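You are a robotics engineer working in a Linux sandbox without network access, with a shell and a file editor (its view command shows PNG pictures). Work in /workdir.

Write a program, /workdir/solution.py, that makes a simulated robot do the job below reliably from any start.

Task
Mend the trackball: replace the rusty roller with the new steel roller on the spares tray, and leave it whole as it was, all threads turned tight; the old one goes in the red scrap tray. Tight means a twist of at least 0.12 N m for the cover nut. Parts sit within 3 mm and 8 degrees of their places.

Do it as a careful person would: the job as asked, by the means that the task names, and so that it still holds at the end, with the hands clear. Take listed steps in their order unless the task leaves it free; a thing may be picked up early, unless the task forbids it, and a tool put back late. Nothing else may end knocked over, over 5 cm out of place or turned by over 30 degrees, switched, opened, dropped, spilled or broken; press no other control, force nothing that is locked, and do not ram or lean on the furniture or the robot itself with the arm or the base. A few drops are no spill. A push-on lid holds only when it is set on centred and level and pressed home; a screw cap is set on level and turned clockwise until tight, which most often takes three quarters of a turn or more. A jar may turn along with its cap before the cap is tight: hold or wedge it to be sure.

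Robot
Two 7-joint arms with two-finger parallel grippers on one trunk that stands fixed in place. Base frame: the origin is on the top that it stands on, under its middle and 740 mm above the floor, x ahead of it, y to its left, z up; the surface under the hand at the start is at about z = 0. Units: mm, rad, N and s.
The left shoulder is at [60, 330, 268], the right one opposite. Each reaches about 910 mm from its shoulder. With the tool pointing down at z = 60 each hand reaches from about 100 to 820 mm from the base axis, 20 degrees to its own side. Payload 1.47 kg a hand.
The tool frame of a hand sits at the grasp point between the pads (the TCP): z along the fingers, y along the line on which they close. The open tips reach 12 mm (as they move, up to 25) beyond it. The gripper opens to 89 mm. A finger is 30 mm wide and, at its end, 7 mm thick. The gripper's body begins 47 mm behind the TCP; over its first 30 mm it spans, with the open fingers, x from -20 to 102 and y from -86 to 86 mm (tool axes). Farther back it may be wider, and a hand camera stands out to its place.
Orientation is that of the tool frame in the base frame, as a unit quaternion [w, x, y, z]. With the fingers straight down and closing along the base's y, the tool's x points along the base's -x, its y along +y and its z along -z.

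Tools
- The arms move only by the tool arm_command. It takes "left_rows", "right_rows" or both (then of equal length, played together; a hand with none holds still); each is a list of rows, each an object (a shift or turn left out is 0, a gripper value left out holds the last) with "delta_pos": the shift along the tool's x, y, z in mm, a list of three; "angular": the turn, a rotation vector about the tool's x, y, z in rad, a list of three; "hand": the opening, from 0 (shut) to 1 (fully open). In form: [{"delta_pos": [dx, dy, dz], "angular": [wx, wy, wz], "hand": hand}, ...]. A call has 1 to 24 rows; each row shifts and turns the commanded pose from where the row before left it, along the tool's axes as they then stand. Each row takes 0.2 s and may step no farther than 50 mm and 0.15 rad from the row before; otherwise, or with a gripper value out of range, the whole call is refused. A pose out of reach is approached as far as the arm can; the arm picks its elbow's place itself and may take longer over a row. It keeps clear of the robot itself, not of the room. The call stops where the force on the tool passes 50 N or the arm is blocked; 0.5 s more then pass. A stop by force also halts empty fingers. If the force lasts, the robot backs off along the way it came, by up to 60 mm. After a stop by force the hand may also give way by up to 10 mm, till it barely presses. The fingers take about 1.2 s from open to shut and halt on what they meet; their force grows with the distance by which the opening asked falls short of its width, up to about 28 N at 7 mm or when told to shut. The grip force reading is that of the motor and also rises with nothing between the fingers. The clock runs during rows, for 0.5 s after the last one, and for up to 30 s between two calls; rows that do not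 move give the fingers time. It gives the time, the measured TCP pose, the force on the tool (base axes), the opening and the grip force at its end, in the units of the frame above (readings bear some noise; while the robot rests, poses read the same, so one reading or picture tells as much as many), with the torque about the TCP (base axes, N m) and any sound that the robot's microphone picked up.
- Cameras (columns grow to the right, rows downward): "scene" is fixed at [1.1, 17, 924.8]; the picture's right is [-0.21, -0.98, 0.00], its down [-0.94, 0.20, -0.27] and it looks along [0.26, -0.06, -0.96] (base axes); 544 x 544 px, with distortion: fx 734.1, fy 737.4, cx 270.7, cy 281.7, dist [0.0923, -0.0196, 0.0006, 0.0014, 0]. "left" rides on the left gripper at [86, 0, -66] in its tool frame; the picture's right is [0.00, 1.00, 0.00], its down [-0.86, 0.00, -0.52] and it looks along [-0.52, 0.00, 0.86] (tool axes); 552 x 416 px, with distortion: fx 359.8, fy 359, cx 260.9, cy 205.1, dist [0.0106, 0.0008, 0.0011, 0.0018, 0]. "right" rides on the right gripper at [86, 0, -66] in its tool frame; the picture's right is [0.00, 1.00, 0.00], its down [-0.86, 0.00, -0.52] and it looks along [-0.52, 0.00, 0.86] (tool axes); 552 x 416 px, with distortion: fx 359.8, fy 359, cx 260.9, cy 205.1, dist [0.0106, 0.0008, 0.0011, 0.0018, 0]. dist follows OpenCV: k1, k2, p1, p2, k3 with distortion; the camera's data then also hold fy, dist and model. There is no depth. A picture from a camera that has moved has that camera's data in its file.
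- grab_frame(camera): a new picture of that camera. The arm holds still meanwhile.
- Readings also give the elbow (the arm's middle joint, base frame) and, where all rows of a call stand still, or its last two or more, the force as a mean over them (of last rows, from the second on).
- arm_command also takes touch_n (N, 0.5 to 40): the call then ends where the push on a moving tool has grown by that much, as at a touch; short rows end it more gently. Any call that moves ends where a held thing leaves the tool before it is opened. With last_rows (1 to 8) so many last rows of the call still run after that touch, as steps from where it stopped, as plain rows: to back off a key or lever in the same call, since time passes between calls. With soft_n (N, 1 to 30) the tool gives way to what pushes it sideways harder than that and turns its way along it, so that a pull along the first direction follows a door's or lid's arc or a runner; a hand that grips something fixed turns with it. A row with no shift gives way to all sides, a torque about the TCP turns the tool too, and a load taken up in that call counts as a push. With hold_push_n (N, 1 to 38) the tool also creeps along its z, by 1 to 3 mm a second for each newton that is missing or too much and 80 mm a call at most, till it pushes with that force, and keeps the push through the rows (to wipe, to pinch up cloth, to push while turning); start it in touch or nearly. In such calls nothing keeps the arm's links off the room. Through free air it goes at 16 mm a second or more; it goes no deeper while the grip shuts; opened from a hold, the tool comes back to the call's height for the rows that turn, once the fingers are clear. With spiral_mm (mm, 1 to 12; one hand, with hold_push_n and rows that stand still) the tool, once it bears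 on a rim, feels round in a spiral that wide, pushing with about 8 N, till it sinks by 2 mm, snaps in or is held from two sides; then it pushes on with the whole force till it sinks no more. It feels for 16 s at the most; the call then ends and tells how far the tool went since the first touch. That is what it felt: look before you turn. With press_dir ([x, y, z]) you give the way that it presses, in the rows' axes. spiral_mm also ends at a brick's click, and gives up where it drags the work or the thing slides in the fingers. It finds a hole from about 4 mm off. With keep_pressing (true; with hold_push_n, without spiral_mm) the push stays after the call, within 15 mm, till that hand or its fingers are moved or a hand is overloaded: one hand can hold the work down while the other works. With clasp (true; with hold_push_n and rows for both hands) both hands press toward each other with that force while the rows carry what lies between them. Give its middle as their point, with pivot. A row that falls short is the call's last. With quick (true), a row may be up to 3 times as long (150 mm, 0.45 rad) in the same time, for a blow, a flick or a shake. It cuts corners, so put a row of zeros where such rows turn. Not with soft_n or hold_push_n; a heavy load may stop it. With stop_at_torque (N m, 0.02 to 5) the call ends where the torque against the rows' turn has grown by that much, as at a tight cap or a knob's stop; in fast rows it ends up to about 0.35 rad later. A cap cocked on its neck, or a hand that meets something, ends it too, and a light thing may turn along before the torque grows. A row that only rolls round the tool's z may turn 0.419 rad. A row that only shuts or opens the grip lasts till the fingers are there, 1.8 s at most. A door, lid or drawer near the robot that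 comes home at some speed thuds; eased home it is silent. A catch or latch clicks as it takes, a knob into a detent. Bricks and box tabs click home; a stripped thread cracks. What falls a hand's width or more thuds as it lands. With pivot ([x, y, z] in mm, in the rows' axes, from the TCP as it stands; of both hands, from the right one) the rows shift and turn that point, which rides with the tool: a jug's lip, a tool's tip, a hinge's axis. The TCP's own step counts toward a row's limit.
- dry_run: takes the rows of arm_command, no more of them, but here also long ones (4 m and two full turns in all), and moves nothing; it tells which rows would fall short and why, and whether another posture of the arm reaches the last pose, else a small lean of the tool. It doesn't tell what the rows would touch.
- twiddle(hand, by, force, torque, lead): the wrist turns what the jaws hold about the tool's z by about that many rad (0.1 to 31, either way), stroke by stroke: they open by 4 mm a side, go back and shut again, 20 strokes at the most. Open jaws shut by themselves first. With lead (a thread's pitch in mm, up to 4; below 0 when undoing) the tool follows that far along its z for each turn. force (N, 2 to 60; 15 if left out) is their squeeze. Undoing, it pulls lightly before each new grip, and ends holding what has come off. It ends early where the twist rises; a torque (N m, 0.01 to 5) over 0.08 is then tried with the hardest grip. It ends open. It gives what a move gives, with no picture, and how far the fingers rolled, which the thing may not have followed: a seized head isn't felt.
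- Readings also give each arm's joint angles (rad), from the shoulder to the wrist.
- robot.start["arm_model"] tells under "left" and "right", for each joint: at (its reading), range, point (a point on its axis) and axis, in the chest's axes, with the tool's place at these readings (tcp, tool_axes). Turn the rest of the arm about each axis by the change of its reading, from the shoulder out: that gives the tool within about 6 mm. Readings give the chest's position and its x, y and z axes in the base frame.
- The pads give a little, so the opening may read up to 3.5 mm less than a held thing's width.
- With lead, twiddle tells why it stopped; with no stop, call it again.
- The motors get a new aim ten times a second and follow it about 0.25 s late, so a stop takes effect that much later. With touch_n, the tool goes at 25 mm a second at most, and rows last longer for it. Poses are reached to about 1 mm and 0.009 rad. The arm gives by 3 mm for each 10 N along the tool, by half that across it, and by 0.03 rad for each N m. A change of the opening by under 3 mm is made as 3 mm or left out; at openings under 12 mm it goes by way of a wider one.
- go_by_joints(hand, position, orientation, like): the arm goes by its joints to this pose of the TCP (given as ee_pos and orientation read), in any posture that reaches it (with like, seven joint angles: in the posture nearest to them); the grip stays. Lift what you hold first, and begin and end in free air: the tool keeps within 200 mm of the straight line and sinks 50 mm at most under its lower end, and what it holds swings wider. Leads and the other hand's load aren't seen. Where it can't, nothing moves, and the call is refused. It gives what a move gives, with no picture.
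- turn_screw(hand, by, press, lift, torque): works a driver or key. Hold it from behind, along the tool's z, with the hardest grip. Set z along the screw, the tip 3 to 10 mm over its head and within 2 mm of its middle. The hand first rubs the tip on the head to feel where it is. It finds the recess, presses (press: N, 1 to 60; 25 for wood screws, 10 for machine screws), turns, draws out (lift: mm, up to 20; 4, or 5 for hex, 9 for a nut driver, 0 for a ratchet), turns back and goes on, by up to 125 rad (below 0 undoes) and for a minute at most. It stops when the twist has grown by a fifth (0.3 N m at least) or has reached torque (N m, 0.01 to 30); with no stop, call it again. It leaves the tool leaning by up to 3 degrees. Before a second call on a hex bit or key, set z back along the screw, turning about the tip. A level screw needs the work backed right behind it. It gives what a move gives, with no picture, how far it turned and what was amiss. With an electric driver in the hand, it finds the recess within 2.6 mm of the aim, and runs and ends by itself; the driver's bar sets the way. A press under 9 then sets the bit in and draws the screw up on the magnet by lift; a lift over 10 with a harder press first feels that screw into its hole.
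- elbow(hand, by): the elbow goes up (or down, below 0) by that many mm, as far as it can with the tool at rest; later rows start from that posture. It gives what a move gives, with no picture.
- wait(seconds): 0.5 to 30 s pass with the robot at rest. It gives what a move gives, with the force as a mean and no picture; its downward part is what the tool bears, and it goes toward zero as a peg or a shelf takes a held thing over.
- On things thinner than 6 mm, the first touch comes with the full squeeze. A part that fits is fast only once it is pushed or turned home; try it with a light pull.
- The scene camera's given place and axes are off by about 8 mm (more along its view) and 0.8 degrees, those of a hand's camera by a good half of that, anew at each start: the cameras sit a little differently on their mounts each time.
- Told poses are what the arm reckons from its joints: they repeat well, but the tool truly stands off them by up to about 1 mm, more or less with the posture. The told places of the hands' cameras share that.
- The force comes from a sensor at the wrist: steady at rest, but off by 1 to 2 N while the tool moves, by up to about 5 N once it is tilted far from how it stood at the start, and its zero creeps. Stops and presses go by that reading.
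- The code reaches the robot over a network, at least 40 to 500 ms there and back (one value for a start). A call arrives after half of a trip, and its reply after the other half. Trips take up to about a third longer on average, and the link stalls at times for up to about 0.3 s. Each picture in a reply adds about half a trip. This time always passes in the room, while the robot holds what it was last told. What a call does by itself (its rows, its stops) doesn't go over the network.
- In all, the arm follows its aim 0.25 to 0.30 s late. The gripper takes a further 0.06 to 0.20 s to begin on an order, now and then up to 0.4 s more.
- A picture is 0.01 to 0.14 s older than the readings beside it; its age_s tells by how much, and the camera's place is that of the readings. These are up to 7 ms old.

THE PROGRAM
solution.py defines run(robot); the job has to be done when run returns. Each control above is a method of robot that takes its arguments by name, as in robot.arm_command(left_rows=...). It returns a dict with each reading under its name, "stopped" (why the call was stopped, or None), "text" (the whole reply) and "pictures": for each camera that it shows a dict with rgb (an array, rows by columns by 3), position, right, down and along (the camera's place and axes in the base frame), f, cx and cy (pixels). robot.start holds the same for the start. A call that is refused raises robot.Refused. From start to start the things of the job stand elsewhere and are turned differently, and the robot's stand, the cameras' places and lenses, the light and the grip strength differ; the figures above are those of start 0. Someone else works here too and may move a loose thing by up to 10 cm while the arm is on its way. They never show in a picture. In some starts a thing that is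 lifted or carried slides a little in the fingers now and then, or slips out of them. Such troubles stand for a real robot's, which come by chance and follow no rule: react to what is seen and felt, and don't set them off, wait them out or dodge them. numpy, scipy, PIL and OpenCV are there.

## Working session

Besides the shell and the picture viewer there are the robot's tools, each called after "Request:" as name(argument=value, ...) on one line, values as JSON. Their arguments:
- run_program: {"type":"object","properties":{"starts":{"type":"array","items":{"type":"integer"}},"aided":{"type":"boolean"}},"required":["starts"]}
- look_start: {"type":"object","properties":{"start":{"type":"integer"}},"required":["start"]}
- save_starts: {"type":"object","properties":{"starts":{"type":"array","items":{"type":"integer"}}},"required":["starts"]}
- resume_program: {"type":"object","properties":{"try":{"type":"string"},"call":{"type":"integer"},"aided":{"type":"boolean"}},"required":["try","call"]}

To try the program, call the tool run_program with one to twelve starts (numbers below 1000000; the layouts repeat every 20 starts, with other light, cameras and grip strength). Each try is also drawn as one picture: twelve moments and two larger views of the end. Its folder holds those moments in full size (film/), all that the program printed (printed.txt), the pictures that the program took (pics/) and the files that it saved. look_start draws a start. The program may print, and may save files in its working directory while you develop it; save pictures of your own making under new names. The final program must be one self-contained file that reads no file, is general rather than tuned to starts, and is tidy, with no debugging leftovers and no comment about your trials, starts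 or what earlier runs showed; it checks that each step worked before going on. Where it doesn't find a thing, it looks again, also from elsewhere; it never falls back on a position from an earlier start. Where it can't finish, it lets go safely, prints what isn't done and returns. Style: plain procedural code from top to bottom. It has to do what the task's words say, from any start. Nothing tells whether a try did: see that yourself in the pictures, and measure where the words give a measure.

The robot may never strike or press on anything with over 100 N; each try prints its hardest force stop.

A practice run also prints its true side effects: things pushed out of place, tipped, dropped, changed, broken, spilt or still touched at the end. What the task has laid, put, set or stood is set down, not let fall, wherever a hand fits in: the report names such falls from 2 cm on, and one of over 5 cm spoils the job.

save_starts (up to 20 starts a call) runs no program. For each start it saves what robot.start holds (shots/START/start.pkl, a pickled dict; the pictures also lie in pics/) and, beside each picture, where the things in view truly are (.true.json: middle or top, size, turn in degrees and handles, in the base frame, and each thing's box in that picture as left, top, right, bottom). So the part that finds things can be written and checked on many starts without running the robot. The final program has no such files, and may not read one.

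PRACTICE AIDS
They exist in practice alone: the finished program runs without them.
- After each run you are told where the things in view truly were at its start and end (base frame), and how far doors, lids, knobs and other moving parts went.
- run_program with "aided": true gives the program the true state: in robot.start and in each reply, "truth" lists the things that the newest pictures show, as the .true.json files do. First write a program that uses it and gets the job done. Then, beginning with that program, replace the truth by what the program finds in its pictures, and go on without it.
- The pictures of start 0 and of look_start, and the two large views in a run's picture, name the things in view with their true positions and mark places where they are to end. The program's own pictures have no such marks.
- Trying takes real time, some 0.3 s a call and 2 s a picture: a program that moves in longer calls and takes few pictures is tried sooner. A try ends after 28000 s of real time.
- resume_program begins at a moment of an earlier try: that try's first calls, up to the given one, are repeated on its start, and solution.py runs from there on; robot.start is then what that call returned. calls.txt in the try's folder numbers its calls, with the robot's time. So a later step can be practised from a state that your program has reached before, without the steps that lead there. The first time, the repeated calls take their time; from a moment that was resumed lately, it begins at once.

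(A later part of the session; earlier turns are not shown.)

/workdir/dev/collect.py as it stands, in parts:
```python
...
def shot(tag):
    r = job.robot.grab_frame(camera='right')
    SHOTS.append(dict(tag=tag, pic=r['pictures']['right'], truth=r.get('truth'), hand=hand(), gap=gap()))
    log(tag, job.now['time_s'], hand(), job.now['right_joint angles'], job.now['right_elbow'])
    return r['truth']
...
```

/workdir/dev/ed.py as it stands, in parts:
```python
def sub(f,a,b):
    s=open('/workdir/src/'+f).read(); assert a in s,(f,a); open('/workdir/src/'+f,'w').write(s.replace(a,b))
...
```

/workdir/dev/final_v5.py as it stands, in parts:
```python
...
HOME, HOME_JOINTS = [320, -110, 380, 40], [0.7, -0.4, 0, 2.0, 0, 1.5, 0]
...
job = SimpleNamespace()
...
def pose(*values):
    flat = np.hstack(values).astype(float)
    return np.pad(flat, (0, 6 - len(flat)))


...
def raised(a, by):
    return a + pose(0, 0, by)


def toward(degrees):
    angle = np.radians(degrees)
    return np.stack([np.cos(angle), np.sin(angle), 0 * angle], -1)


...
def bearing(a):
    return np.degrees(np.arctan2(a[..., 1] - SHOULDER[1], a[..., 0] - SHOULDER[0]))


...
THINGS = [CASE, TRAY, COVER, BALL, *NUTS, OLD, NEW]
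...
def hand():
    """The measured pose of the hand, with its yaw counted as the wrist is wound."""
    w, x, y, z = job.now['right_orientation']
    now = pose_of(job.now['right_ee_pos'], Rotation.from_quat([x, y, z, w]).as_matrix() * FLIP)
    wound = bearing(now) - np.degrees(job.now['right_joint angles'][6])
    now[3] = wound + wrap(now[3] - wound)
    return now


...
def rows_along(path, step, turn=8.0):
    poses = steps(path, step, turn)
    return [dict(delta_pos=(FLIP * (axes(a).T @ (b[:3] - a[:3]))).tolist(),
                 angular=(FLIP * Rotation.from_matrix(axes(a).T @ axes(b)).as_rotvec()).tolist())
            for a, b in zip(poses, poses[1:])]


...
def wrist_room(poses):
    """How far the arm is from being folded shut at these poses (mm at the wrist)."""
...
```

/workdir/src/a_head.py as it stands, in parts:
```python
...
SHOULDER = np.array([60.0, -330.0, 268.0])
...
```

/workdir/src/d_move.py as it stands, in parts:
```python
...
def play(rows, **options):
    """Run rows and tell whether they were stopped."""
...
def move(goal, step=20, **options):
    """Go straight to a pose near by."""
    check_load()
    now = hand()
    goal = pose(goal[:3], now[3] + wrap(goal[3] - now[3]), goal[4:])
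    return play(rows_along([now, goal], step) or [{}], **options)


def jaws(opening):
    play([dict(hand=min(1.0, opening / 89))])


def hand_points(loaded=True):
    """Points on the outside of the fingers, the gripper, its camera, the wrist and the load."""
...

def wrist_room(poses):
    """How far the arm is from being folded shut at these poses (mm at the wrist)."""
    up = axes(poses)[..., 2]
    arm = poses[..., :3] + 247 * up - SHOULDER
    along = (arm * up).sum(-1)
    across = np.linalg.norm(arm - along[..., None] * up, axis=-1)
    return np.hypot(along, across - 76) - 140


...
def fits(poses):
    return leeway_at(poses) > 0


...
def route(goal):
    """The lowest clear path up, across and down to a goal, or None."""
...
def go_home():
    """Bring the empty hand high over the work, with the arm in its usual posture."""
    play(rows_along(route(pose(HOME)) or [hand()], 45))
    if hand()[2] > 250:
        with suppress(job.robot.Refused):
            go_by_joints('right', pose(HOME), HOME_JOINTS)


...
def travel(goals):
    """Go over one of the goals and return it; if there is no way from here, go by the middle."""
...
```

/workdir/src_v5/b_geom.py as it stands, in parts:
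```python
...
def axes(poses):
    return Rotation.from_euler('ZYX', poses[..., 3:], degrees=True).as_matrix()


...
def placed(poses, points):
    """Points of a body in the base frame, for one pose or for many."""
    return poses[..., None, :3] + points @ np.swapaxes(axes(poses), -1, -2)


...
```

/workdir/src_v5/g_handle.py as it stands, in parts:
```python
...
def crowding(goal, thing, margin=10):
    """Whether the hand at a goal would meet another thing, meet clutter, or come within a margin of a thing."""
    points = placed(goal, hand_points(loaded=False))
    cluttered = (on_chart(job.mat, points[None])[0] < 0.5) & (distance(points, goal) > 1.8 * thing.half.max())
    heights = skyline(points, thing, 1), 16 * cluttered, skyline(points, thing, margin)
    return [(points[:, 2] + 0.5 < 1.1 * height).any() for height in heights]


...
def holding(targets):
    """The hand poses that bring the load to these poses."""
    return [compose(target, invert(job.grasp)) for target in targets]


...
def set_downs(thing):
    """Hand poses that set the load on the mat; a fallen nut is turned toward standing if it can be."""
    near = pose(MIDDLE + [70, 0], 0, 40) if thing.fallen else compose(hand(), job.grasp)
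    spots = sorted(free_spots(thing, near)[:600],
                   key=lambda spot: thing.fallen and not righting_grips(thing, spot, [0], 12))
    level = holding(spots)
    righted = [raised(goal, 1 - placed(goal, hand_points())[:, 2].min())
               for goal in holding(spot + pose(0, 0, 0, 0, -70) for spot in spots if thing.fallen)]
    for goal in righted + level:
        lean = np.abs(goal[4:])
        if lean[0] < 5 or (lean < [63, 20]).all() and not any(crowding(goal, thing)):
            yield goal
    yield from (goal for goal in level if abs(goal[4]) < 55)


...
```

```bash
cd /workdir && cp dev/final_v5.py solution.py && for s in 13 1 15 18; do echo "== $s"; awk '/DROPPED/{p=1} p' runs/039_start$s/log.txt | grep -v -E "pinch_flange|threaded|twist|refit" | cut -c1-230 | awk '/dry:/{n++; if(n>3) next} {print}' | head -48; done
```

```text
== 13
 311.7  DROPPED 0 [ 272.8 -120.4   76.4  108.2    0.4    0.6]
 312.6  > find nut (call 206) [ 0.9 -0.4 -0.2]
 319.4    recognise nut v15 False [ 273.2 -120.2    6. ] -> [ 273.2 -120.2    6.     0.     0.     0. ] fallen ERR [-16.8 128.8   0. ] yaw 9.0 tilt 0 ['0.04 -0.03', '0.09 0.06', '0.14 0.13', '0.12 0.09']
 337.2    recognise nut v17 False [ 146.2 -165.6    9.2] -> [ 273.2 -120.2    6.     0.     0.     0. ] fallen ERR [-16.8 128.8   0. ] yaw 9.0 tilt 0 ['0.13 0.12', '0.14 0.14', '0.14 0.10', '0.14 0.14']
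 348.5    recognise nut v19 False [ 193.6 -261.7    9.2] -> [ 273.2 -120.2    6.     0.     0.     0. ] fallen ERR [-16.8 128.8   0. ] yaw 9.0 tilt 0 ['0.13 0.08', '0.31 0.11', '0.12 0.10', '0.21 0.20']
 360.6    recognise nut v21 False [ 229.6 -261.     9.2] -> [ 273.2 -120.2    6.     0.     0.     0. ] fallen ERR [-16.8 128.8   0. ] yaw 9.0 tilt 0 ['0.13 0.09', '0.11 0.10', '0.12 0.11', '0.21 0.21']
 374.2    recognise nut v23 False [214.  -36.4   9.2] -> [ 273.2 -120.2    6.     0.     0.     0. ] fallen ERR [-16.8 128.8   0. ] yaw 9.0 tilt 0 ['0.11 0.09', '0.10 0.09', '0.19 0.19', '0.18 0.15']
 385.9    chart [ 364.    5. -130.]
 408.5    recognise nut v28 True [355.6   4.1   9.2] -> [354.7   3.9   9.2 377.5   0.    0. ] fallen ERR [-0.3 -0.1  0.2] yaw 88.5 tilt 90 ['0.24 0.24', '0.23 0.22', '0.31 0.31', '0.22 0.10']
 418.2  BY JOINTS [ 1.3 -0.5 -0.4  2.  -0.2  1.6  0.2] [ 319.4 -109.9  381.1   39.9   -0.     0.1] -> [ 0.7 -0.4  0.   2.   0.   1.6  0. ]
 419.8  BY JOINTS [ 0.7 -0.4  0.   2.   0.   1.6  0. ] [ 320.3 -109.4  379.8   39.9   -0.     0.1] -> [ 0.7 -0.4  0.   2.   0.   1.6  0. ]
 422.9  BY JOINTS [ 0.7 -0.4  0.   2.   0.   1.6  0. ] [ 320.4 -109.5  380.    39.9   -0.     0.1] -> [ 0.7 -0.4  0.   2.   0.   1.6  0. ]
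 424.5  BY JOINTS [ 0.7 -0.4  0.   2.   0.   1.6  0. ] [ 320.4 -109.4  379.3   39.9   -0.     0.1] -> [ 0.7 -0.4  0.   2.   0.   1.6  0. ]
 427.6  BY JOINTS [ 0.7 -0.4  0.   2.   0.   1.6  0. ] [ 319.9 -110.3  379.8   39.9   -0.1   -0. ] -> [ 0.7 -0.4  0.   2.   0.   1.6  0. ]
 429.2  BY JOINTS [ 0.7 -0.4  0.   2.   0.   1.6  0. ] [ 319.9 -110.3  379.8   39.9   -0.1   -0. ] -> [ 0.7 -0.4  0.   2.   0.   1.6  0. ]
 432.4  BY JOINTS [ 0.7 -0.4  0.   2.   0.   1.6  0. ] [ 319.9 -110.3  379.8   39.9   -0.     0.1] -> [ 0.7 -0.4  0.   2.   0.   1.6  0. ]
 433.9  BY JOINTS [ 0.7 -0.4  0.   2.   0.   1.6  0. ] [ 319.9 -110.3  379.8   39.9   -0.     0.1] -> [ 0.7 -0.4  0.   2.   0.   1.6  0. ]
 437.1  BY JOINTS [ 0.7 -0.4  0.   2.   0.   1.6  0. ] [ 319.9 -110.3  379.8   39.9   -0.     0.1] -> [ 0.7 -0.4  0.   2.   0.   1.6  0. ]
 438.7  BY JOINTS [ 0.7 -0.4  0.   2.   0.   1.6  0. ] [ 319.9 -110.3  379.8   39.9   -0.     0.1] -> [ 0.7 -0.4  0.   2.   0.   1.6  0. ]
 441.8  BY JOINTS [ 0.7 -0.4  0.   2.   0.   1.6  0. ] [ 319.9 -110.3  379.8   39.9   -0.     0.1] -> [ 0.7 -0.4  0.   2.   0.   1.6  0. ]
 443.4  BY JOINTS [ 0.7 -0.4  0.   2.   0.   1.6  0. ] [ 319.9 -110.3  379.8   39.9   -0.     0.1] -> [ 0.7 -0.4  0.   2.   0.   1.6  0. ]
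 443.4  DRILL FAILED
 443.4  Traceback (most recent call last):
  File "solution.py", line 1415, in run
    try: _run(Spy(robot))
         ~~~~^^^^^^^^^^^^
  File "solution.py", line 1319, in run
    while plan and attempt(*plan[0]):
                   ~~~~~~~^^^^^^^^^^
  File "solution.py", line 1300, in attempt
    step(*arguments)
    ~~~~^^^^^^^^^^^^
  File "solution.py", line 1441, in take_cover_off
    raise SystemError('drill over')
SystemError: drill over

 443.4  END cpu 60 calls 293 pics 29
== 1
 351.4  DROPPED 0 [ 279.6 -107.9   76.6   82.     0.6    0. ]
 352.5  > find nut (call 206) [ 1.1 -0.3 -0.3]
 360.9    recognise nut v15 True [ 280.8 -107.     6. ] -> [313.7 -87.3   6.    0.    0.   -0. ] fallen ERR [-0.3  0.7 -0. ] yaw 0.0 tilt 180 ['0.61 0.32', '0.64 0.64', '0.21 0.20', '0.33 0.33']
 368.6  sight nut v16 True 0.64 [314.9 -87.8   6.    0.    0.    0. ] ERR [ 0.9  0.2 -0. ] yaw 0.0 tilt 180
 375.2  sink left -0.2 xy [-0.6  0.2] [326.4 -87.8  28.3   0.   10.    0. ] [0.2, 0.4, 0.3]
 376.6  take nut gap 20.0 force 28.3 [ -7.3  -0.2 -23.3   0.  -10.2  -0.1]
 376.6  > put_aside (call 221) [ 0.8  0.1 -0.1]
 389.4    sink left 14.9 xy [ 0.2 -0.7] [288.4  43.6  29.6  85.  -59.8   0.1] [0.6, -0.2, 0.3]
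 404.0    sink left 1.1 xy [ 0.4 -0.3] [ 338.4 -226.4   29.6   85.   -59.8    0.1] [0.4, -0.3, 1.3]
 407.1  > find nut (call 235) [-0.9  0.6  0.4]
 424.6    BY JOINTS [ 1.9  0.5 -1.7  1.6 -2.7 -1.7  2.6] [ 320.6 -109.8  380.7   39.9    0.1    0.1] -> [ 0.7 -0.4  0.   2.   0.   1.6  0. ]
 427.8    recognise nut v18 True [ 340.4 -210.3    6. ] -> [ 335.3 -213.5    9.2  448.7    0.     0. ] fallen ERR [-0.7  0.5  0.2] yaw 89.7 tilt 90 ['0.25 0.20', '0.20 0.20', '0.34 0.34', '0.23 0.22']
 439.1  sight nut v19 True 0.28 [ 335.7 -213.5    9.2  451.1    0.     0. ] ERR [-0.3  0.5  0.2] yaw -87.9 tilt 90
 446.1  sink left 0.1 xy [-0.   0.4] [ 335.5 -202.    27.5   91.1   10.     0. ] [-0.1, 0.7, 0.5]
 447.6  take nut gap 18.4 force 28.1 [ -8.6   0.1 -20.3  -0.3  -9.7   0.3]
 447.6  > put_aside (call 252) [ 0.6 -0.  -0.1]
 460.0    sink left -1.5 xy [-0.2  0.7] [ 328.8 -213.4   27.3   85.5  -60.3   -0.8] [-0.1, -0.6, 2.5]
 463.1  > find nut (call 259) [ 1.1 -0.7 -1.4]
 470.6    BY JOINTS [ 0.2 -0.5  0.4  2.   0.2  1.6 -0.2] [ 321.  -110.6  380.6   40.     0.2    0.2] -> [ 0.7 -0.5  0.   2.   0.   1.6  0. ]
 477.8    recognise nut v21 True [ 329.8 -199.3    9.2] -> [ 329.9 -201.8    5.7   84.9   -0.     0. ]  ERR [-0.1  0.2 -0.3] yaw 0.0 tilt 0 ['0.72 0.72', '0.64 0.64', '0.18 0.17', '0.41 0.41']
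 488.3  sight nut v22 True 0.88 [ 329.6 -201.8    5.7   84.9   -0.     0. ] ERR [-0.4  0.2 -0.3] yaw 0.0 tilt 0
 494.7  sink left -1.0 xy [-0.   0.1] [ 329.6 -201.8   28.    84.9    0.     0. ] [0.3, 0.8, 0.0]
 496.2  take nut gap 18.4 force 27.8 [ -0.2   0.  -21.3  -0.    0.2  -0.4]
 496.2  > put_aside (call 276) [ 0.8 -0.1 -0.3]
 505.2    sink left -0.1 xy [ 0.5 -0.2] [ 340.2 -209.9   27.3   85.1   -0.2    0.4] [-0.1, 0.8, 0.1]
 516.5  recognise nut v24 True [ 340.6 -210.2    6. ] -> [ 340.8 -210.1    5.8   85.1   -0.     0. ]  ERR [-0.2 -0.1 -0.2] yaw 0.0 tilt 0 ['0.74 0.74', '0.63 0.63', '0.19 0.18', '0.42 0.41']
 528.1  sight nut v25 True 0.88 [ 340.6 -210.4    5.8   85.1   -0.     0. ] ERR [-0.4 -0.4 -0.2] yaw 0.0 tilt 0
 534.3  sink left 0.3 xy [-0.1 -0. ] [ 340.6 -210.4   28.1   85.1    0.     0. ] [0.1, 0.9, -0.1]
 535.9  take nut gap 18.4 force 27.4 [  0.    0.  -22.5   0.   -0.   -0.2]
 546.9  DROPPED 1 [240.3  30.3  59.9  40.1 -44.8  -0.4]
 548.2  > find nut (call 305) [ 1.  -0.1  0.2]
 561.5    BY JOINTS [ 1.8 -0.7 -0.7  2.  -0.4  1.7  0.5] [ 318.5 -110.   380.9   39.9    0.    -0.1] -> [ 0.7 -0.4 -0.   2.   0.   1.6 -0. ]
 564.6    recognise nut v27 False [240.   29.9   6. ] -> [240.   29.9   6.    0.    0.    0. ] fallen ERR [ -6.  -35.1  -3. ] yaw 9.0 tilt 90 ['0.06 0.05', '0.06 0.05', '0.15 0.15', '0.24 0.23']
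 584.9    recognise nut v29 True [245.5  65.8   9.2] -> [246.8  65.4   9.2 440.3   0.   -0. ] fallen ERR [0.8 0.4 0.2] yaw 89.3 tilt 90 ['0.25 0.23', '0.24 0.24', '0.33 0.33', '0.23 0.20']
 594.5  sight nut v30 True 0.41 [246.4  65.2   9.2 444.3   0.   -0. ] ERR [0.4 0.2 0.2] yaw -86.7 tilt 90
 601.1  sink left -0.1 xy [ 0.5 -0.9] [247.5  76.7  27.5  84.3  10.   -0. ] [0.3, 0.8, 0.3]
 602.7  take nut gap 18.4 force 28.2 [ -7.9   0.6 -20.2   0.1  -9.7   0.2]
 602.7  > put_aside (call 329) [0.8 0.4 0.4]
 618.3    sink left -1.1 xy [0.8 0.3] [ 329.3 -213.6   26.7   84.8  -60.3   -0. ] [0.2, 0.1, 1.1]
 621.5  > find nut (call 337) [ 0.5 -0.1 -0.8]
 631.2    recognise nut v32 True [ 330.7 -199.6    9.2] -> [ 329.6 -201.5    5.7   84.3   -0.    -0. ]  ERR [-0.4  0.5 -0.3] yaw 0.0 tilt 0 ['0.72 0.72', '0.61 0.61', '0.18 0.18', '0.40 0.40']
 641.3  sight nut v33 True 0.87 [ 329.4 -201.6    5.7   84.3   -0.    -0. ] ERR [-0.6  0.4 -0.3] yaw 0.0 tilt 0
 647.7  sink left 0.2 xy [-0.3  0.6] [ 329.4 -201.6   28.    84.3    0.     0. ] [0.0, 0.7, 0.0]
 649.2  take nut gap 18.4 force 28.0 [ -0.7   0.  -22.5   0.    0.2   0.5]
 649.2  > put_aside (call 352) [ 0.2 -0.1  0.3]
 658.3    sink left -0.4 xy [0.8 0.4] [ 339.9 -209.4   28.5   84.2   -0.2   -0.5] [0.4, 0.6, 0.4]
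 670.4  recognise nut v35 True [ 340.8 -209.6    6. ] -> [ 341.  -209.4    6.3   84.2   -0.    -0. ]  ERR [-0.   0.6  0.3] yaw 0.0 tilt 0 ['0.75 0.75', '0.67 0.66', '0.17 0.17', '0.41 0.37']
 682.0  sight nut v36 True 0.88 [ 340.5 -209.1    6.3   84.2   -0.    -0. ] ERR [-0.5  0.9  0.3] yaw 0.0 tilt 0
== 15
 426.0  DROPPED 0 [287.  -30.6  76.1  42.8  -0.3   0.4]
 427.3  > find nut (call 225) [ 1.  -0.1 -0.1]
 438.0    recognise nut v18 False [286.9 -31.2   6. ] -> [286.9 -31.2   6.    0.    0.    0. ] fallen ERR [ 18.9 -79.2   0. ] yaw -27.0 tilt 0 ['0.05 0.04', '0.04 0.03', '0.13 0.12', '0.15 0.14']
 459.8    recognise nut v20 True [268.4  48.4   6. ] -> [267.9  49.    5.5   0.    0.   -0. ]  ERR [-0.1  1.  -0.5] yaw 0.0 tilt 0 ['0.80 0.80', '0.65 0.64', '0.22 0.21', '0.41 0.40']
 468.9  sight nut v21 True 0.74 [268.3  49.    5.5   0.    0.   -0. ] ERR [ 0.3  1.  -0.5] yaw 0.0 tilt 0
 476.2  sink left 0.1 xy [ 0. -0.] [268.3  49.   27.8   0.    0.    0. ] [0.1, 0.2, 0.3]
 477.8  take nut gap 20.0 force 28.5 [  0.    0.  -22.4   0.   -0.1  -0. ]
 477.8  > put_aside (call 247) [1.  0.3 0. ]
 488.1    sink left -0.2 xy [0.2 0.4] [300.   20.   28.4   0.    0.1   0. ] [0.2, 0.4, 0.7]
 503.5  recognise nut v23 True [300.2  20.4   6. ] -> [299.5  20.4   5.4   0.   -0.   -0. ]  ERR [-0.5  1.4 -0.6] yaw 0.0 tilt 0 ['0.81 0.80', '0.65 0.64', '0.22 0.22', '0.41 0.39']
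 513.6  sight nut v24 True 0.73 [299.9  20.2   5.4   0.   -0.    0. ] ERR [-0.1  1.2 -0.6] yaw 0.0 tilt 0
 520.7  sink left 0.6 xy [-0.2 -0. ] [299.9  20.2  27.7   0.    0.    0. ] [0.0, 0.3, 0.5]
 522.3  take nut gap 20.0 force 28.0 [  0.2   0.  -22.9  -0.    0.1  -0. ]
 530.4  DROPPED 1 [349.6 -40.2  60.2  40.5 -45.   -0.4]
 532.0  > find nut (call 275) [ 2.1  0.2 -1.2]
 542.5    BY JOINTS [ 2.7 -0.5 -1.4  1.6  2.7 -1.6 -2.6] [ 319.6 -110.1  379.9   40.2   -0.2    0.4] -> [ 0.7 -0.4  0.   2.   0.   1.6  0. ]
 550.8    recognise nut v26 False [349.8 -40.2   6. ] -> [349.8 -40.2   6.    0.    0.    0. ] fallen ERR [-85.2 -17.2  -3. ] yaw 71.0 tilt 90 ['0.02 0.01', '0.09 0.08', '0.05 0.05', '0.25 0.20']
 575.0    recognise nut v28 True [436.  -22.5   9.2] -> [435.1 -21.8   9.2 376.3  -0.   -0. ] fallen ERR [0.1 1.2 0.2] yaw 87.3 tilt 90 ['0.30 0.29', '0.28 0.26', '0.33 0.32', '0.20 0.20']
 585.4  BY JOINTS [ 0.7 -0.5 -0.   2.  -0.   1.6  0. ] [ 317.7 -110.   380.1   40.    -0.3   -0.2] -> [ 0.7 -0.4  0.   2.   0.   1.6  0. ]
 587.7  BY JOINTS [ 0.7 -0.4  0.   2.   0.   1.6  0. ] [ 319.6 -109.8  380.7   40.     0.2    0.2] -> [ 0.7 -0.4  0.   2.   0.   1.6  0. ]
 592.4  BY JOINTS [ 0.7 -0.4  0.   2.   0.   1.6  0. ] [ 320.3 -109.9  379.7   40.    -0.2   -0.2] -> [ 0.7 -0.4  0.   2.   0.   1.6  0. ]
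 594.7  BY JOINTS [ 0.7 -0.4  0.   2.   0.   1.6  0. ] [ 319.4 -110.   380.5   40.     0.2    0.2] -> [ 0.7 -0.4  0.   2.   0.   1.6  0. ]
 599.4  BY JOINTS [ 0.7 -0.5  0.   2.   0.   1.6  0. ] [ 319.3 -109.9  380.7   40.    -0.2   -0.2] -> [ 0.7 -0.5  0.   2.   0.   1.6  0. ]
 601.7  BY JOINTS [ 0.7 -0.4  0.   2.   0.   1.6  0. ] [ 320.7 -109.9  379.3   40.     0.2    0.2] -> [ 0.7 -0.4  0.   2.   0.   1.6  0. ]
 606.4  BY JOINTS [ 0.7 -0.5  0.   2.   0.   1.6  0. ] [ 319.2 -110.2  380.5   40.    -0.2   -0.2] -> [ 0.7 -0.5  0.   2.   0.   1.6  0. ]
 608.8  BY JOINTS [ 0.7 -0.4  0.   2.   0.   1.6  0. ] [ 320.5 -110.1  379.2   40.     0.2    0.2] -> [ 0.7 -0.4  0.   2.   0.   1.6  0. ]
 613.4  BY JOINTS [ 0.7 -0.5  0.   2.   0.   1.6  0. ] [ 319.3 -110.   380.4   40.    -0.2   -0.2] -> [ 0.7 -0.5  0.   2.   0.   1.6  0. ]
 615.8  BY JOINTS [ 0.7 -0.4  0.   2.   0.   1.6  0. ] [ 320.7 -110.   380.1   40.     0.2    0.2] -> [ 0.7 -0.4  0.   2.   0.   1.6  0. ]
 620.5  BY JOINTS [ 0.7 -0.5  0.   2.   0.   1.6  0. ] [ 319.4 -109.9  380.    40.    -0.2   -0.2] -> [ 0.7 -0.5  0.   2.   0.   1.6  0. ]
 622.8  BY JOINTS [ 0.7 -0.4  0.   2.   0.   1.6  0. ] [ 320.7 -110.1  380.2   40.     0.2    0.2] -> [ 0.7 -0.4  0.   2.   0.   1.6  0. ]
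 622.8  DRILL FAILED
 622.8  Traceback (most recent call last):
  File "solution.py", line 1415, in run
    try: _run(Spy(robot))
         ~~~~^^^^^^^^^^^^
  File "solution.py", line 1319, in run
    while plan and attempt(*plan[0]):
                   ~~~~~~~^^^^^^^^^^
  File "solution.py", line 1300, in attempt
    step(*arguments)
    ~~~~^^^^^^^^^^^^
  File "solution.py", line 1441, in take_cover_off
    raise SystemError('drill over')
SystemError: drill over

 622.8  END cpu 56 calls 326 pics 29
== 18
 309.8  DROPPED 0 [250.9 -46.7  76.3 100.9  -0.3   0.4]
 310.8  > find nut (call 205) [ 0.7 -0.2  0.3]
 317.9    recognise nut v15 False [251.4 -46.9   6. ] -> [251.4 -46.9   6.    0.    0.    0. ] fallen ERR [-110.6   -6.9   -3. ] yaw -61.0 tilt 90 ['0.09 0.08', '0.10 0.09', '0.20 0.18', '0.16 0.11']
 335.7    recognise nut v17 True [362.2 -40.6   9.2] -> [361.8 -40.2   9.2 152.2   0.    0. ] fallen ERR [-0.2 -0.2  0.2] yaw -88.8 tilt 90 ['0.18 0.18', '0.19 0.18', '0.35 0.34', '0.23 0.20']
 346.7  sight nut v18 True 0.50 [362.  -40.3   9.2 150.1   0.   -0. ] ERR [-0.  -0.3  0.2] yaw 89.1 tilt 90
 352.4  sink left 0.3 xy [-0.8 -0.1] [352.  -34.5  27.5 150.1  10.    0. ] [-0.6, 0.4, 0.0]
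 353.7  take nut gap 18.5 force 27.9 [ -8.7  -0.6 -20.4  -0.1  -9.9  -0.3]
 353.7  > put_aside (call 227) [0.5 0.2 0.3]
 353.7    dry: [0.5 0.2 0.3]  row 7 (row 7: joint 1, 6 at its end (1 is at the shoulder); short by 11.0 mm and 0.017 rad; another posture of the arm reaches the last pose)
 361.3    CALL 231 None [] True [340.6 -67.1  68.   44.9 -57.1   0.2] [-1.1, 0.6, -0.8] 18.5
 362.3    CALL 232 None [] True [342.3 -68.5  63.3  44.4 -57.6   0.3] [-1.4, 0.6, -0.5] 18.5
 363.1    CALL 233 None [] True [342.9 -69.4  60.7  43.8 -58.1   1. ] [-1.1, 0.6, -0.5] 18.5
 366.8    CALL 234 None [] True [342.2 -69.2  47.9  43.2 -58.1   0.4] [-1.2, 0.8, -0.5] 18.5
 369.8    CALL 235 None [] True [342.5 -67.2  41.3  42.2 -58.   -0.5] [-1.4, 0.9, -0.5] 18.5
 369.8    sink left 13.8 xy [3.1 1. ] [339.4 -68.2  27.5  40.4 -60.1  -0. ] [-1.4, 0.9, -0.5]
 369.8    dry: [-0.1 -1.8  2.3]  row 2, 3 (row 2: the arm would meet the robot's body; short by 55.0 mm and 0.681 rad; another posture of the arm reaches the last pose)
 369.8    dry: [-0.1 -1.8  2.3]  row 2, 3 (row 2: the arm would meet the robot's body; short by 60.0 mm and 0.681 rad; another posture of the arm reaches the last pose)
 382.4    CALL 323 None [] True [ 378.6 -106.1   55.2   39.7  -59.6    0.6] [-1.3, 1.0, -0.4] 18.5
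 387.9    sink left -1.5 xy [0.7 0.1] [ 379.4 -108.2   27.5   40.4  -60.1   -0. ] [-1.3, 0.9, -0.1]
 390.6    CALL 327 None [] True [ 379.8 -108.2   78.4   41.1  -60.1   -0.7] [-1.1, 0.9, -0.1] 25.5
 390.6  > find nut (call 327) [-0.7 -0.6  1.6]
 393.2    CALL 329 None [] True [ 379.8 -108.2   78.4   41.1  -60.2   -0.7] [-1.3, 1.0, -0.2] 88.9
 400.3    CALL 389 None [] True [ 379.8 -108.2   78.4   41.1  -60.2   -0.7] [-1.2, 1.0, -0.1] 88.9
 407.3    CALL 449 None [] True [ 379.8 -108.2   78.4   41.1  -60.2   -0.7] [-1.1, 1.1, -0.2] 88.9
 408.9    CALL 451 None [] True [ 379.8 -108.2   78.4   41.1  -60.2   -0.7] [-1.2, 1.0, 0.0] 88.9
 410.0    CALL 454 None [] True [ 379.8 -108.2   78.4   41.1  -60.2   -0.7] [-1.1, 1.1, -0.1] 88.9
 411.1    CALL 457 None [] True [ 379.8 -108.2   78.4   41.1  -60.2   -0.7] [-1.2, 1.1, -0.1] 88.9
 411.1    !! find there is no way for the arm to get there
 411.9  CALL 458 None [] True [ 379.8 -108.2   78.4   41.1  -60.2   -0.7] [-1.2, 1.1, -0.1] 88.9
 411.9  > find nut (call 458) [-0.7 -0.6  1.6]
 413.5    CALL 460 None [] True [ 379.8 -108.2   78.4   41.1  -60.2   -0.7] [-1.2, 0.9, -0.2] 88.9
 420.6    CALL 520 None [] True [ 379.8 -108.2   78.4   41.1  -60.2   -0.7] [-1.3, 1.0, -0.3] 88.9
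 427.6    CALL 580 None [] True [ 379.8 -108.2   78.4   41.1  -60.2   -0.7] [-1.3, 1.2, -0.2] 88.9
 429.2    CALL 582 None [] True [ 379.8 -108.2   78.4   41.1  -60.2   -0.7] [-1.3, 1.1, -0.1] 88.9
 430.2    CALL 585 None [] True [ 379.8 -108.2   78.4   41.1  -60.2   -0.7] [-1.4, 1.0, -0.2] 88.9
 431.2    CALL 588 None [] True [ 379.8 -108.2   78.4   41.1  -60.2   -0.7] [-1.2, 1.0, -0.2] 88.9
 431.2    !! find there is no way for the arm to get there
 432.1  CALL 589 None [] True [ 379.8 -108.2   78.4   41.1  -60.2   -0.7] [-1.2, 1.0, -0.2] 88.9
 432.1  > find nut (call 589) [-0.7 -0.6  1.6]
 433.7    CALL 591 None [] True [ 379.8 -108.2   78.4   41.1  -60.2   -0.7] [-1.3, 1.1, -0.1] 88.9
 440.7    CALL 651 None [] True [ 379.8 -108.2   78.4   41.1  -60.2   -0.7] [-1.3, 1.1, 0.0] 88.9
 447.7    CALL 711 None [] True [ 379.8 -108.2   78.4   41.1  -60.2   -0.7] [-1.3, 0.9, -0.1] 88.9
 449.3    CALL 713 None [] True [ 379.8 -108.2   78.4   41.1  -60.2   -0.7] [-1.2, 1.1, -0.1] 88.9
 450.3    CALL 716 None [] True [ 379.8 -108.2   78.4   41.1  -60.2   -0.7] [-1.2, 1.1, -0.1] 88.9
 451.3    CALL 719 None [] True [ 379.8 -108.2   78.4   41.1  -60.2   -0.7] [-1.3, 1.0, -0.1] 88.9
 451.3    !! find there is no way for the arm to get there
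 452.1  CALL 720 None [] True [ 379.8 -108.2   78.4   41.1  -60.2   -0.7] [-1.2, 0.9, -0.3] 88.9
 452.1  > find nut (call 720) [-0.7 -0.6  1.6]
```

```bash
cd /workdir && awk '/DROPPED 2/{p=1} p' runs/039_start1/log.txt | grep -v -E "pinch_flange|threaded|twist|refit" | cut -c1-250 | awk '/dry:/{n++; if(n>4) next} {print}' | head -24; grep -h "sink.* -[56][0-9]\.[0-9] " runs/039_*/log.txt runs/03[0-4]_*/log.txt | cut -c1-150 | head -60
```

```text
 695.5  DROPPED 2 [ 280.8 -107.    75.4   81.9    0.2   -0. ]
 696.7  > find nut (call 379) [ 0.3 -0.3  0.5]
 705.0    recognise nut v38 True [ 280.7 -107.4    6. ] -> [ 289.6 -127.5    9.2   70.7   -0.     0. ] fallen ERR [-0.4  0.5  0.2] yaw 89.7 tilt 90 ['0.23 0.22', '0.26 0.26', '0.35 0.34', '0.20 0.15']
 712.5  sight nut v39 True 0.37 [ 289.8 -126.8    9.2   65.2   -0.     0. ] ERR [-0.2  1.2  0.2] yaw 84.2 tilt 90
 719.1  sink left 0.2 xy [-0.   0.3] [ 298.9 -131.    29.2  -24.8    0.     0. ] [-0.1, 0.3, 0.5]
 720.7  take nut gap 12.0 force 27.7 [-10.1   0.  -20.3  89.8   0.    0.2]
 720.7  > put_aside (call 394) [-0.2 -0.1  0.9]
 730.4    sink left 49.7 xy [0.3 0. ] [231.8  10.1  30.2 -50.2  -0.2  70. ] [-0.2, 0.0, 4.7]
 746.0    sink left 9.8 xy [-0.1 -0.1] [ 338.3 -219.9   30.2   -5.2   -0.2   70. ] [0.2, -0.7, 1.4]
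 746.0    !! put_aside there is no way for the arm to get there
 746.0  > put_aside (call 404) [ 1.4 -1.9 -1.8]
 746.0    !! put_aside there is no way for the arm to get there
 746.0  > put_aside (call 404) [ 1.4 -1.9 -1.8]
 746.0    !! put_aside there is no way for the arm to get there
 746.0  > put_aside (call 404) [ 1.4 -1.9 -1.8]
 746.0    !! put_aside there is no way for the arm to get there
 746.0  > put_aside (call 404) [ 1.4 -1.9 -1.8]
 746.0    !! put_aside there is no way for the arm to get there
 746.0  > put_aside (call 404) [ 1.4 -1.9 -1.8]
 746.0    !! put_aside there is no way for the arm to get there
 746.0  DRILL FAILED
 746.0  Traceback (most recent call last):
  File "solution.py", line 1415, in run
    try: _run(Spy(robot))
 389.4    sink left 14.9 xy [ 0.2 -0.7] [288.4  43.6  29.6  85.  -59.8   0.1] [0.6, -0.2, 0.3]
 404.0    sink left 1.1 xy [ 0.4 -0.3] [ 338.4 -226.4   29.6   85.   -59.8    0.1] [0.4, -0.3, 1.3]
 460.0    sink left -1.5 xy [-0.2  0.7] [ 328.8 -213.4   27.3   85.5  -60.3   -0.8] [-0.1, -0.6, 2.5]
 618.3    sink left -1.1 xy [0.8 0.3] [ 329.3 -213.6   26.7   84.8  -60.3   -0. ] [0.2, 0.1, 1.1]
 730.4    sink left 49.7 xy [0.3 0. ] [231.8  10.1  30.2 -50.2  -0.2  70. ] [-0.2, 0.0, 4.7]
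 417.5  sink left -0.2 xy [-0.8 -0.4] [320.4  -0.1  28.3 -51.7   0.    0. ] [0.2, -0.1, 0.4]
 191.1    sink left -0.0 xy [-0.1  0.1] [176.5   6.6  66.3 -64.1   0.    0. ] [-0.3, 0.1, -0.3]
 203.8    sink left -0.1 xy [0.7 0.5] [176.5   6.6  67.1 -64.1   0.    0. ] [-0.5, 0.1, -0.1]
 217.0    sink left -0.1 xy [ 0.1 -0.1] [176.5   6.6  67.8 -64.1   0.    0. ] [-0.5, -0.1, -0.2]
 229.7    sink left 0.1 xy [-0.2 -0.4] [176.5   6.6  68.6 -64.1   0.    0. ] [-0.5, -0.1, -0.1]
 242.3    sink left 0.7 xy [-0.4  0.2] [176.5   6.6  69.3 -64.1   0.    0. ] [-0.4, 0.2, -0.2]
 255.2    sink left 0.0 xy [-0.2  0.4] [176.5   6.6  70.1 -64.1   0.    0. ] [-0.7, -0.1, -0.1]
 267.9    sink left 1.0 xy [-0.  -1.1] [176.5   6.6  70.8 -64.1   0.    0. ] [-0.3, 0.1, -0.2]
 369.8    sink left 13.8 xy [3.1 1. ] [339.4 -68.2  27.5  40.4 -60.1  -0. ] [-1.4, 0.9, -0.5]
 387.9    sink left -1.5 xy [0.7 0.1] [ 379.4 -108.2   27.5   40.4  -60.1   -0. ] [-1.3, 0.9, -0.1]
 189.4    sink left -0.1 xy [-1.  -0.6] [157.2 -43.6  66.3 -61.2   0.    0. ] [-0.1, -0.3, 0.0]
 200.4    sink left 0.1 xy [-0.1  0.4] [157.2 -43.6  66.8 -61.2   0.    0. ] [-0.2, -0.8, -0.2]
 213.3    sink left -0.3 xy [-0.8 -0. ] [157.2 -43.6  67.3 -61.2   0.    0. ] [-0.4, -0.4, -0.3]
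 224.6    sink left -0.4 xy [-1.2 -0.4] [157.2 -43.6  67.8 -61.2   0.    0. ] [-0.2, -0.3, -0.4]
 235.9    sink left 0.7 xy [-0.7 -0. ] [157.2 -43.6  68.3 -61.2   0.    0. ] [-0.6, -0.3, -0.2]
 247.4    sink left -0.7 xy [-0.8 -0. ] [157.2 -43.6  68.8 -61.2   0.    0. ] [-0.5, -0.3, -0.3]
 258.7    sink left 0.1 xy [-0.2 -0. ] [157.2 -43.6  69.3 -61.2   0.    0. ] [-0.4, -0.1, -0.5]
 269.6    sink left 0.4 xy [ 0.2 -0.1] [157.2 -43.6  69.8 -61.2   0.    0. ] [-0.6, -0.4, -0.4]
 280.6    sink left 0.3 xy [-0.5  0.2] [157.2 -43.6  70.3 -61.2   0.    0. ] [-0.4, -0.2, -0.3]
 291.9    sink left 0.5 xy [-0.1  0.3] [157.2 -43.6  70.8 -61.2   0.    0. ] [-0.5, -0.4, -0.6]
 303.3    sink left -0.6 xy [-0.2  0.6] [157.2 -43.6  71.3 -61.2   0.    0. ] [-0.3, -0.5, -0.1]
 377.5  sink left 0.3 xy [-0.  -0.2] [286.1 -15.4  27.6 -55.7   0.    0. ] [-0.4, -0.3, -0.2]
 387.1    sink left -0.8 xy [0.2 0.3] [290.  -20.   28.7 -55.5   0.1   0.1] [-0.2, 0.1, 0.2]
 415.9  sink left -0.9 xy [ 0.1 -0.7] [290.3 -19.4  27.8 -55.5   0.    0. ] [-0.3, -0.1, 0.0]
 526.2  sink left 0.0 xy [0.5 0. ] [340.3 -59.3  27.5  88.9  10.   -0. ] [-0.1, -0.3, 0.6]
 577.6    sink left 0.1 xy [0. 0.] [340.  -69.7  28.6  86.    0.2  -0.1] [-0.2, 0.0, -0.2]
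 671.5    sink left -0.6 xy [0.1 0.2] [328.8 -67.1  30.5  85.  -59.8   0. ] [0.8, -0.3, 0.4]
 711.0    sink left -1.6 xy [-0.4 -0.5] [338.5 -83.3  27.2  84.6 -59.8   0.4] [0.6, -0.6, 0.4]
  98.6    sink left -0.0 xy [-0.3 -0.2] [ 143.3 -111.1   66.3  -65.8    0.     0. ] [0.3, -0.1, -0.6]
 112.7    sink left -0.3 xy [ 0.  -0.1] [ 143.3 -111.1   67.1  -65.8    0.     0. ] [0.6, 0.1, -0.3]
 128.7    sink left 0.2 xy [0.8 0.8] [ 143.3 -111.1   67.8  -65.8    0.     0. ] [0.4, 0.2, -0.4]
 143.9    sink left -1.1 xy [-0.2  0.5] [ 143.3 -111.1   68.6  -65.8    0.     0. ] [0.6, 0.3, -0.4]
 158.1    sink left -0.3 xy [0.  0.1] [ 143.3 -111.1   69.3  -65.8    0.     0. ] [0.4, 0.2, -0.6]
 173.1    sink left -0.6 xy [ 0.7 -0.1] [ 143.3 -111.1   70.1  -65.8    0.     0. ] [0.6, 0.3, -0.4]
 188.1    sink left -0.5 xy [-0.7 -0.6] [ 143.3 -111.1   70.8  -65.8    0.     0. ] [0.6, 0.1, -0.9]
 229.4    sink left 0.3 xy [-0.4  0.1] [193.9  14.1  66.3 -66.3   0.    0. ] [0.7, 0.1, -0.6]
 245.3    sink left -0.5 xy [-0.7 -0.2] [193.9  14.1  67.  -66.3   0.    0. ] [0.8, -0.1, -0.3]
 259.6    sink left 0.7 xy [-0.2  0.5] [193.9  14.1  67.8 -66.3   0.    0. ] [0.9, 0.0, -0.8]
 273.8    sink left 0.4 xy [0.3 0.4] [193.9  14.1  68.5 -66.3   0.    0. ] [0.7, 0.3, -0.1]
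 288.0    sink left 0.7 xy [ 0.2 -0.3] [193.9  14.1  69.3 -66.3   0.    0. ] [0.6, 0.3, -0.4]
 304.1    sink left 0.1 xy [ 0.  -0.1] [193.9  14.1  70.  -66.3   0.    0. ] [0.4, 0.4, -0.1]
 318.3    sink left 0.2 xy [-0.3 -0.1] [193.9  14.1  70.8 -66.3   0.    0. ] [0.8, 0.1, -0.4]
 390.8  sink left 0.4 xy [ 0.3 -0.2] [272.3 -52.3  27.6   0.   10.    0. ] [0.9, 0.0, -0.1]
 457.6    sink left -1.0 xy [0.2 0.3] [ 408.9 -123.7   26.8   85.1  -59.9   -0.4] [0.5, -0.9, -0.7]
 749.3    sink left -0.1 xy [ 0.4 -0.1] [ 347.6 -209.    28.6   85.2  -50.3   -0.3] [0.2, -1.2, 0.5]
 503.4    sink left -0.7 xy [-0.5 -0.4] [275.2  67.8  28.5  39.6 -50.2   0.1] [0.4, -0.1, 0.6]
 830.4    sink left -0.2 xy [-0.1  0.7] [350.  -69.4  28.4  85.7  -0.   -0.2] [0.0, 0.8, 0.1]
 212.7    sink left 0.3 xy [ 0.5 -0.4] [134.7 115.7  66.3 -54.5   0.    0. ] [0.0, -0.1, -0.1]
 227.1    sink left -0.0 xy [0.3 0.1] [134.7 115.7  67.  -54.5   0.    0. ] [-0.1, -0.1, -0.1]
 240.9    sink left 0.0 xy [ 0.4 -0.5] [134.7 115.7  67.8 -54.5   0.    0. ] [-0.2, -0.1, -0.2]
 254.6    sink left 0.7 xy [0.1 1. ] [134.7 115.7  68.5 -54.5   0.    0. ] [0.2, -0.5, -0.1]
 270.9    sink left 0.8 xy [0.2 0.5] [134.7 115.7  69.3 -54.5   0.    0. ] [-0.2, -0.7, 0.0]
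 287.3    sink left 0.6 xy [ 0.2 -0. ] [134.7 115.7  70.  -54.5   0.    0. ] [-0.1, -0.4, -0.1]
 301.0    sink left -0.2 xy [-0.4  0.2] [134.7 115.7  70.8 -54.5   0.    0. ] [-0.2, -0.5, 0.1]
 426.9    sink left -1.0 xy [ 0.1 -0.3] [ 288.3 -172.4   28.6   85.   -50.1    0.1] [0.4, 0.3, 1.1]
```

```bash
cd /workdir && cat > solution.py <<'E'
exec(open('/workdir/dev/final_v5.py').read())
np.set_printoptions(precision=2, suppress=True, linewidth=200)
def run(robot):
    job.robot, job.now = robot, robot.start
    job.held=None; job.leaflet=(477,0,-148)
    for t in THINGS: t.pose=None
    def state(n): print(n, hand(), np.array(job.now['right_joint angles']), job.now['right_elbow'], round(float(wrist_room(hand())),1))
    def probe():
        h=hand()
        for n,g in (('up',raised(h,100)),('unpitch',pose(h[:4])),('up+unpitch',pose(raised(h,100)[:4])),('out',h+pose(30*toward(bearing(h)))),('outup',h+pose(30*toward(bearing(h)))+pose(0,0,100)),('home',pose(HOME))):
            print('  ',n, robot.dry_run(right_rows=rows_along([h,g],400,60))['text'][:230].replace('\n',' '))
    state('start'); probe()
    job.now=robot.elbow(hand='right',by=100); state('elbow+'); print(job.now['text'][:200]); probe()
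    job.now=robot.elbow(hand='right',by=300); state('elbow+'); probe()
E
```

```text
(no output)
```

Request:
resume_program(try="039_start18", call=327, aided=true)

```text
start 18: the program ran to its end; ended at 394 s after 20 calls; force stops 0; side effects: none; picture: runs/040_start18/film.png
truly, at the start (base frame, mm): trackball case middle [190.0, -59.0, 22.0], turned -79.0 degrees; steel roller middle [330.0, -195.0, 8.0], turned 53.0 degrees; ball middle [190.0, -59.0, 41.0], turned -79.0 degrees; trackball cover middle [190.0, -59.0, 46.0], turned -79.0 degrees; cover nut middle [177.0, 8.0, 44.0], turned -79.0 degrees; cover nut middle [204.0, -126.0, 44.0], turned -79.0 degrees; red scrap tray top [350.0, 81.0, 4.0], turned 97.0 degrees; leaflet middle [569.0, -148.0, 133.0], turned -88.0 degrees; spares tray middle [277.0, -348.0, 8.0], turned -54.0 degrees; scrap tray middle [350.0, 81.0, 12.0], turned -83.0 degrees
truly, at the end (base frame, mm): trackball cover middle [190.0, -60.0, 46.0], turned -79.0 degrees; cover nut middle [388.0, -102.0, 6.0], turned -95.0 degrees; red scrap tray top [350.0, 81.0, 4.0], turned 97.0 degrees; leaflet middle [569.0, -148.0, 133.0], turned -88.0 degrees; scrap tray middle [350.0, 81.0, 12.0], turned -83.0 degrees; spares tray middle [277.0, -348.0, 8.0], turned -54.0 degrees
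ight hand would fall short: row 1, 2 (row 1: the arm would meet the robot's body; short by 50.0 mm and 0.541 rad; another posture of the arm reaches the last pose)
   out every row is in reach
   outup right hand would fall short: row 1 (row 1: the arm would meet the robot's body; short by 104.0 mm and 0.0 rad; another posture of the arm reaches the last pose)
   home right hand would fall short: row 1, 2 (row 1: the arm would meet the robot's body; short by 154.0 mm and 0.541 rad; another posture of the arm reaches the last pose)
elbow+ [ 379.9  -108.1    78.2    40.95  -60.18   -0.6 ] [-0.71 -0.59  1.55  2.93  2.9   0.85 -2.4 ] [-30.1, -182.9, 511.1] 45.9
time_s: 392.0
left_ee_pos: [275.8, 330.1, 509.1]
left_orientation: [0.001, -0.316, 0.949, 0.0]
left_wrist_force: [-0.1, 0.2, 0.0]
left_wrist_torque: [-0.01, 0.0, 0.01]
left_finger_gap: 88.9
left_finge
   up right hand would fall short: row 1 (row 1: the arm would meet the robot's body; short by 100.0 mm and 0.0 rad; another posture of the arm reaches the last pose)
   unpitch every row is in reach
   up+unpitch right hand would fall short: row 1, 2 (row 1: the arm would meet the robot's body; short by 50.0 mm and 0.541 rad; another posture of the arm reaches the last pose)
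   out every row is in reach
   outup right hand would fall short: row 1 (row 1: the arm would meet the robot's body; short by 104.0 mm and 0.0 rad; another posture of the arm reaches the last pose)
   home right hand would fall short: row 1, 2 (row 1: the arm would meet the robot's body; short by 154.0 mm and 0.541 rad; another posture of the arm reaches the last pose)
elbow+ [ 379.9  -108.1    78.2    40.95  -60.18   -0.6 ] [-0.71 -0.59  1.55  2.93  2.9   0.85 -2.4 ] [-30.1, -182.9, 511.1] 45.9
   up right hand would fall short: row 1 (row 1: the arm would meet the robot's body; short by 100.0 mm and 0.0 rad; another posture of the arm reaches the last pose)
   unpitch every row is in reach
   up+unpitch right hand would fall short: row 1, 2 (row 1: the arm would meet the robot's body; short by 50.0 mm and 0.541 rad; another posture of the arm reaches the last pose)
   out every row is in reach
   outup right hand would fall short: row 1 (row 1: the arm would meet the robot's body; short by 104.0 mm and 0.0 rad; another posture of the arm reaches the last pose)
   home right hand would fall short: row 1, 2 (row 1: the arm would meet the robot's body; short by 154.0 mm and 0.541 rad; another posture of the arm reaches the last pose)
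```

```bash
cd /workdir && python - <<'E'
exec(open('/workdir/dev/ed.py').read())
sub('d_move.py','''def wrist_room(poses):
    """How far the arm is from being folded shut at these poses (mm at the wrist)."""
    up = axes(poses)[..., 2]
    arm = poses[..., :3] + 247 * up - SHOULDER
''','''def shoulder_to_wrist(poses):
    return poses[..., :3] + 247 * axes(poses)[..., 2] - SHOULDER


def wrist_room(poses):
    """How far the arm is from being folded shut at these poses (mm at the wrist)."""
    up, arm = axes(poses)[..., 2], shoulder_to_wrist(poses)
''')
sub('d_move.py','''    play(rows_along(route(pose(HOME)) or [hand()], 45))
    if hand()[2] > 250:
''','''    upright = pose(hand()[:4])
    if abs(hand()[4]) > 40 and fits(upright):
        move(upright)
    play(rows_along(route(pose(HOME)) or [hand()], 45))
    if hand()[2] > 250:
''')
sub('g_handle.py','''    righted = [raised(goal, 1 - placed(goal, hand_points())[:, 2].min())
               for goal in holding(spot + pose(0, 0, 0, 0, -70) for spot in spots if thing.fallen)]
    for goal in righted + level:
        lean = np.abs(goal[4:])
        if lean[0] < 5 or (lean < [63, 20]).all() and not any(crowding(goal, thing)):
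            yield goal
''','''    righted = [raised(goal, 1 - placed(goal, hand_points())[:, 2].min())
               for goal in holding(spot + pose(0, 0, 0, 0, -70) for spot in spots if thing.fallen)
               if np.linalg.norm(shoulder_to_wrist(goal)) > 270]
    for goal in righted + level:
        lean = np.abs(goal[4:])
        if (lean < [63, 20]).all() and (lean[0] < 5 or not any(crowding(goal, thing))):
            yield goal
''')
E
grep -n "def grips" -A28 src/g_handle.py; cat src/[a-h]_*.py > solution.py; cat >> solution.py <<'E'
np.set_printoptions(precision=2, suppress=True, linewidth=200)
def run(robot):
    job.robot, job.now = robot, robot.start
    job.held=None; job.leaflet=(477,0,-148)
    for t in THINGS: t.pose=None
    def state(n): print(n, hand(), np.array(job.now['right_joint angles']), job.now['right_elbow'], round(float(wrist_room(hand())),1))
    state('start'); jaws(89); go_home(); state('home')
    travel([pose(330,-70,320,0,-20)]); state('survey')
E
```

```text
58:def grips(thing):
59-    """Hand poses that grip a thing, those that are clear, upright and by its middle first."""
60-    def cost(goal):
61-        wound = abs(wrap(goal[3] - bearing(goal)))
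62-        offset = distance(goal, thing.pose) > 3 or lengthwise(thing, goal)
63-        strained = wrist_room(goal) < 12 or wound > 145
64-        no_way_back = thing is COVER and not fits(compose(CASE.pose, compose(invert(COVER.pose), goal)))
65-        return *crowding(goal, thing), no_way_back, round(abs(goal[4])) + 12 * strained, offset, wound > 120
66-
67-    turns = np.arange(0, 360, 30) + 50 * thing.misses
68-    if thing.period:
69-        turns = (90, -90) if thing is COVER else np.roll([0, 180, 90, -90], 2 * thing.misses)
70-    handles = odd = [(0, turn) for turn in turns]
71-    if thing in (OLD, NEW):
72-        high = -19 * np.copysign(1, thing.pose[4])
73-        odd = [(high, 0), (high, 180), (-high, 0), (-high, 180), (0, 90), (0, -90)]
74-        handles = odd if abs(thing.pose[4]) > 8 or thing.misses % 3 == 2 else [(0, 0), (0, 180)] + odd
75-    stances = [(pitch, -10 * np.sign(pitch)) for pitch in (0, -15, -25, 15, -35, 25, -45, 35)]
76-    if thing in NUTS:
77-        stances += [(0, 10), (0, -10)]
78-    goals = [grip_at(thing.pose, *handle, pitch, offset, thing.handle) for pitch, offset in stances
79-             for handle in (odd if pitch else handles)]
80-    goals.sort(key=cost)
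81-    if thing.fallen and thing.misses % 3 < 2:
82-        return sorted(righting_grips(thing, thing.pose, [0] if thing.period else turns), key=cost) + goals
83-    return goals
84-
85-
86-def pinch_flange(goal):
```

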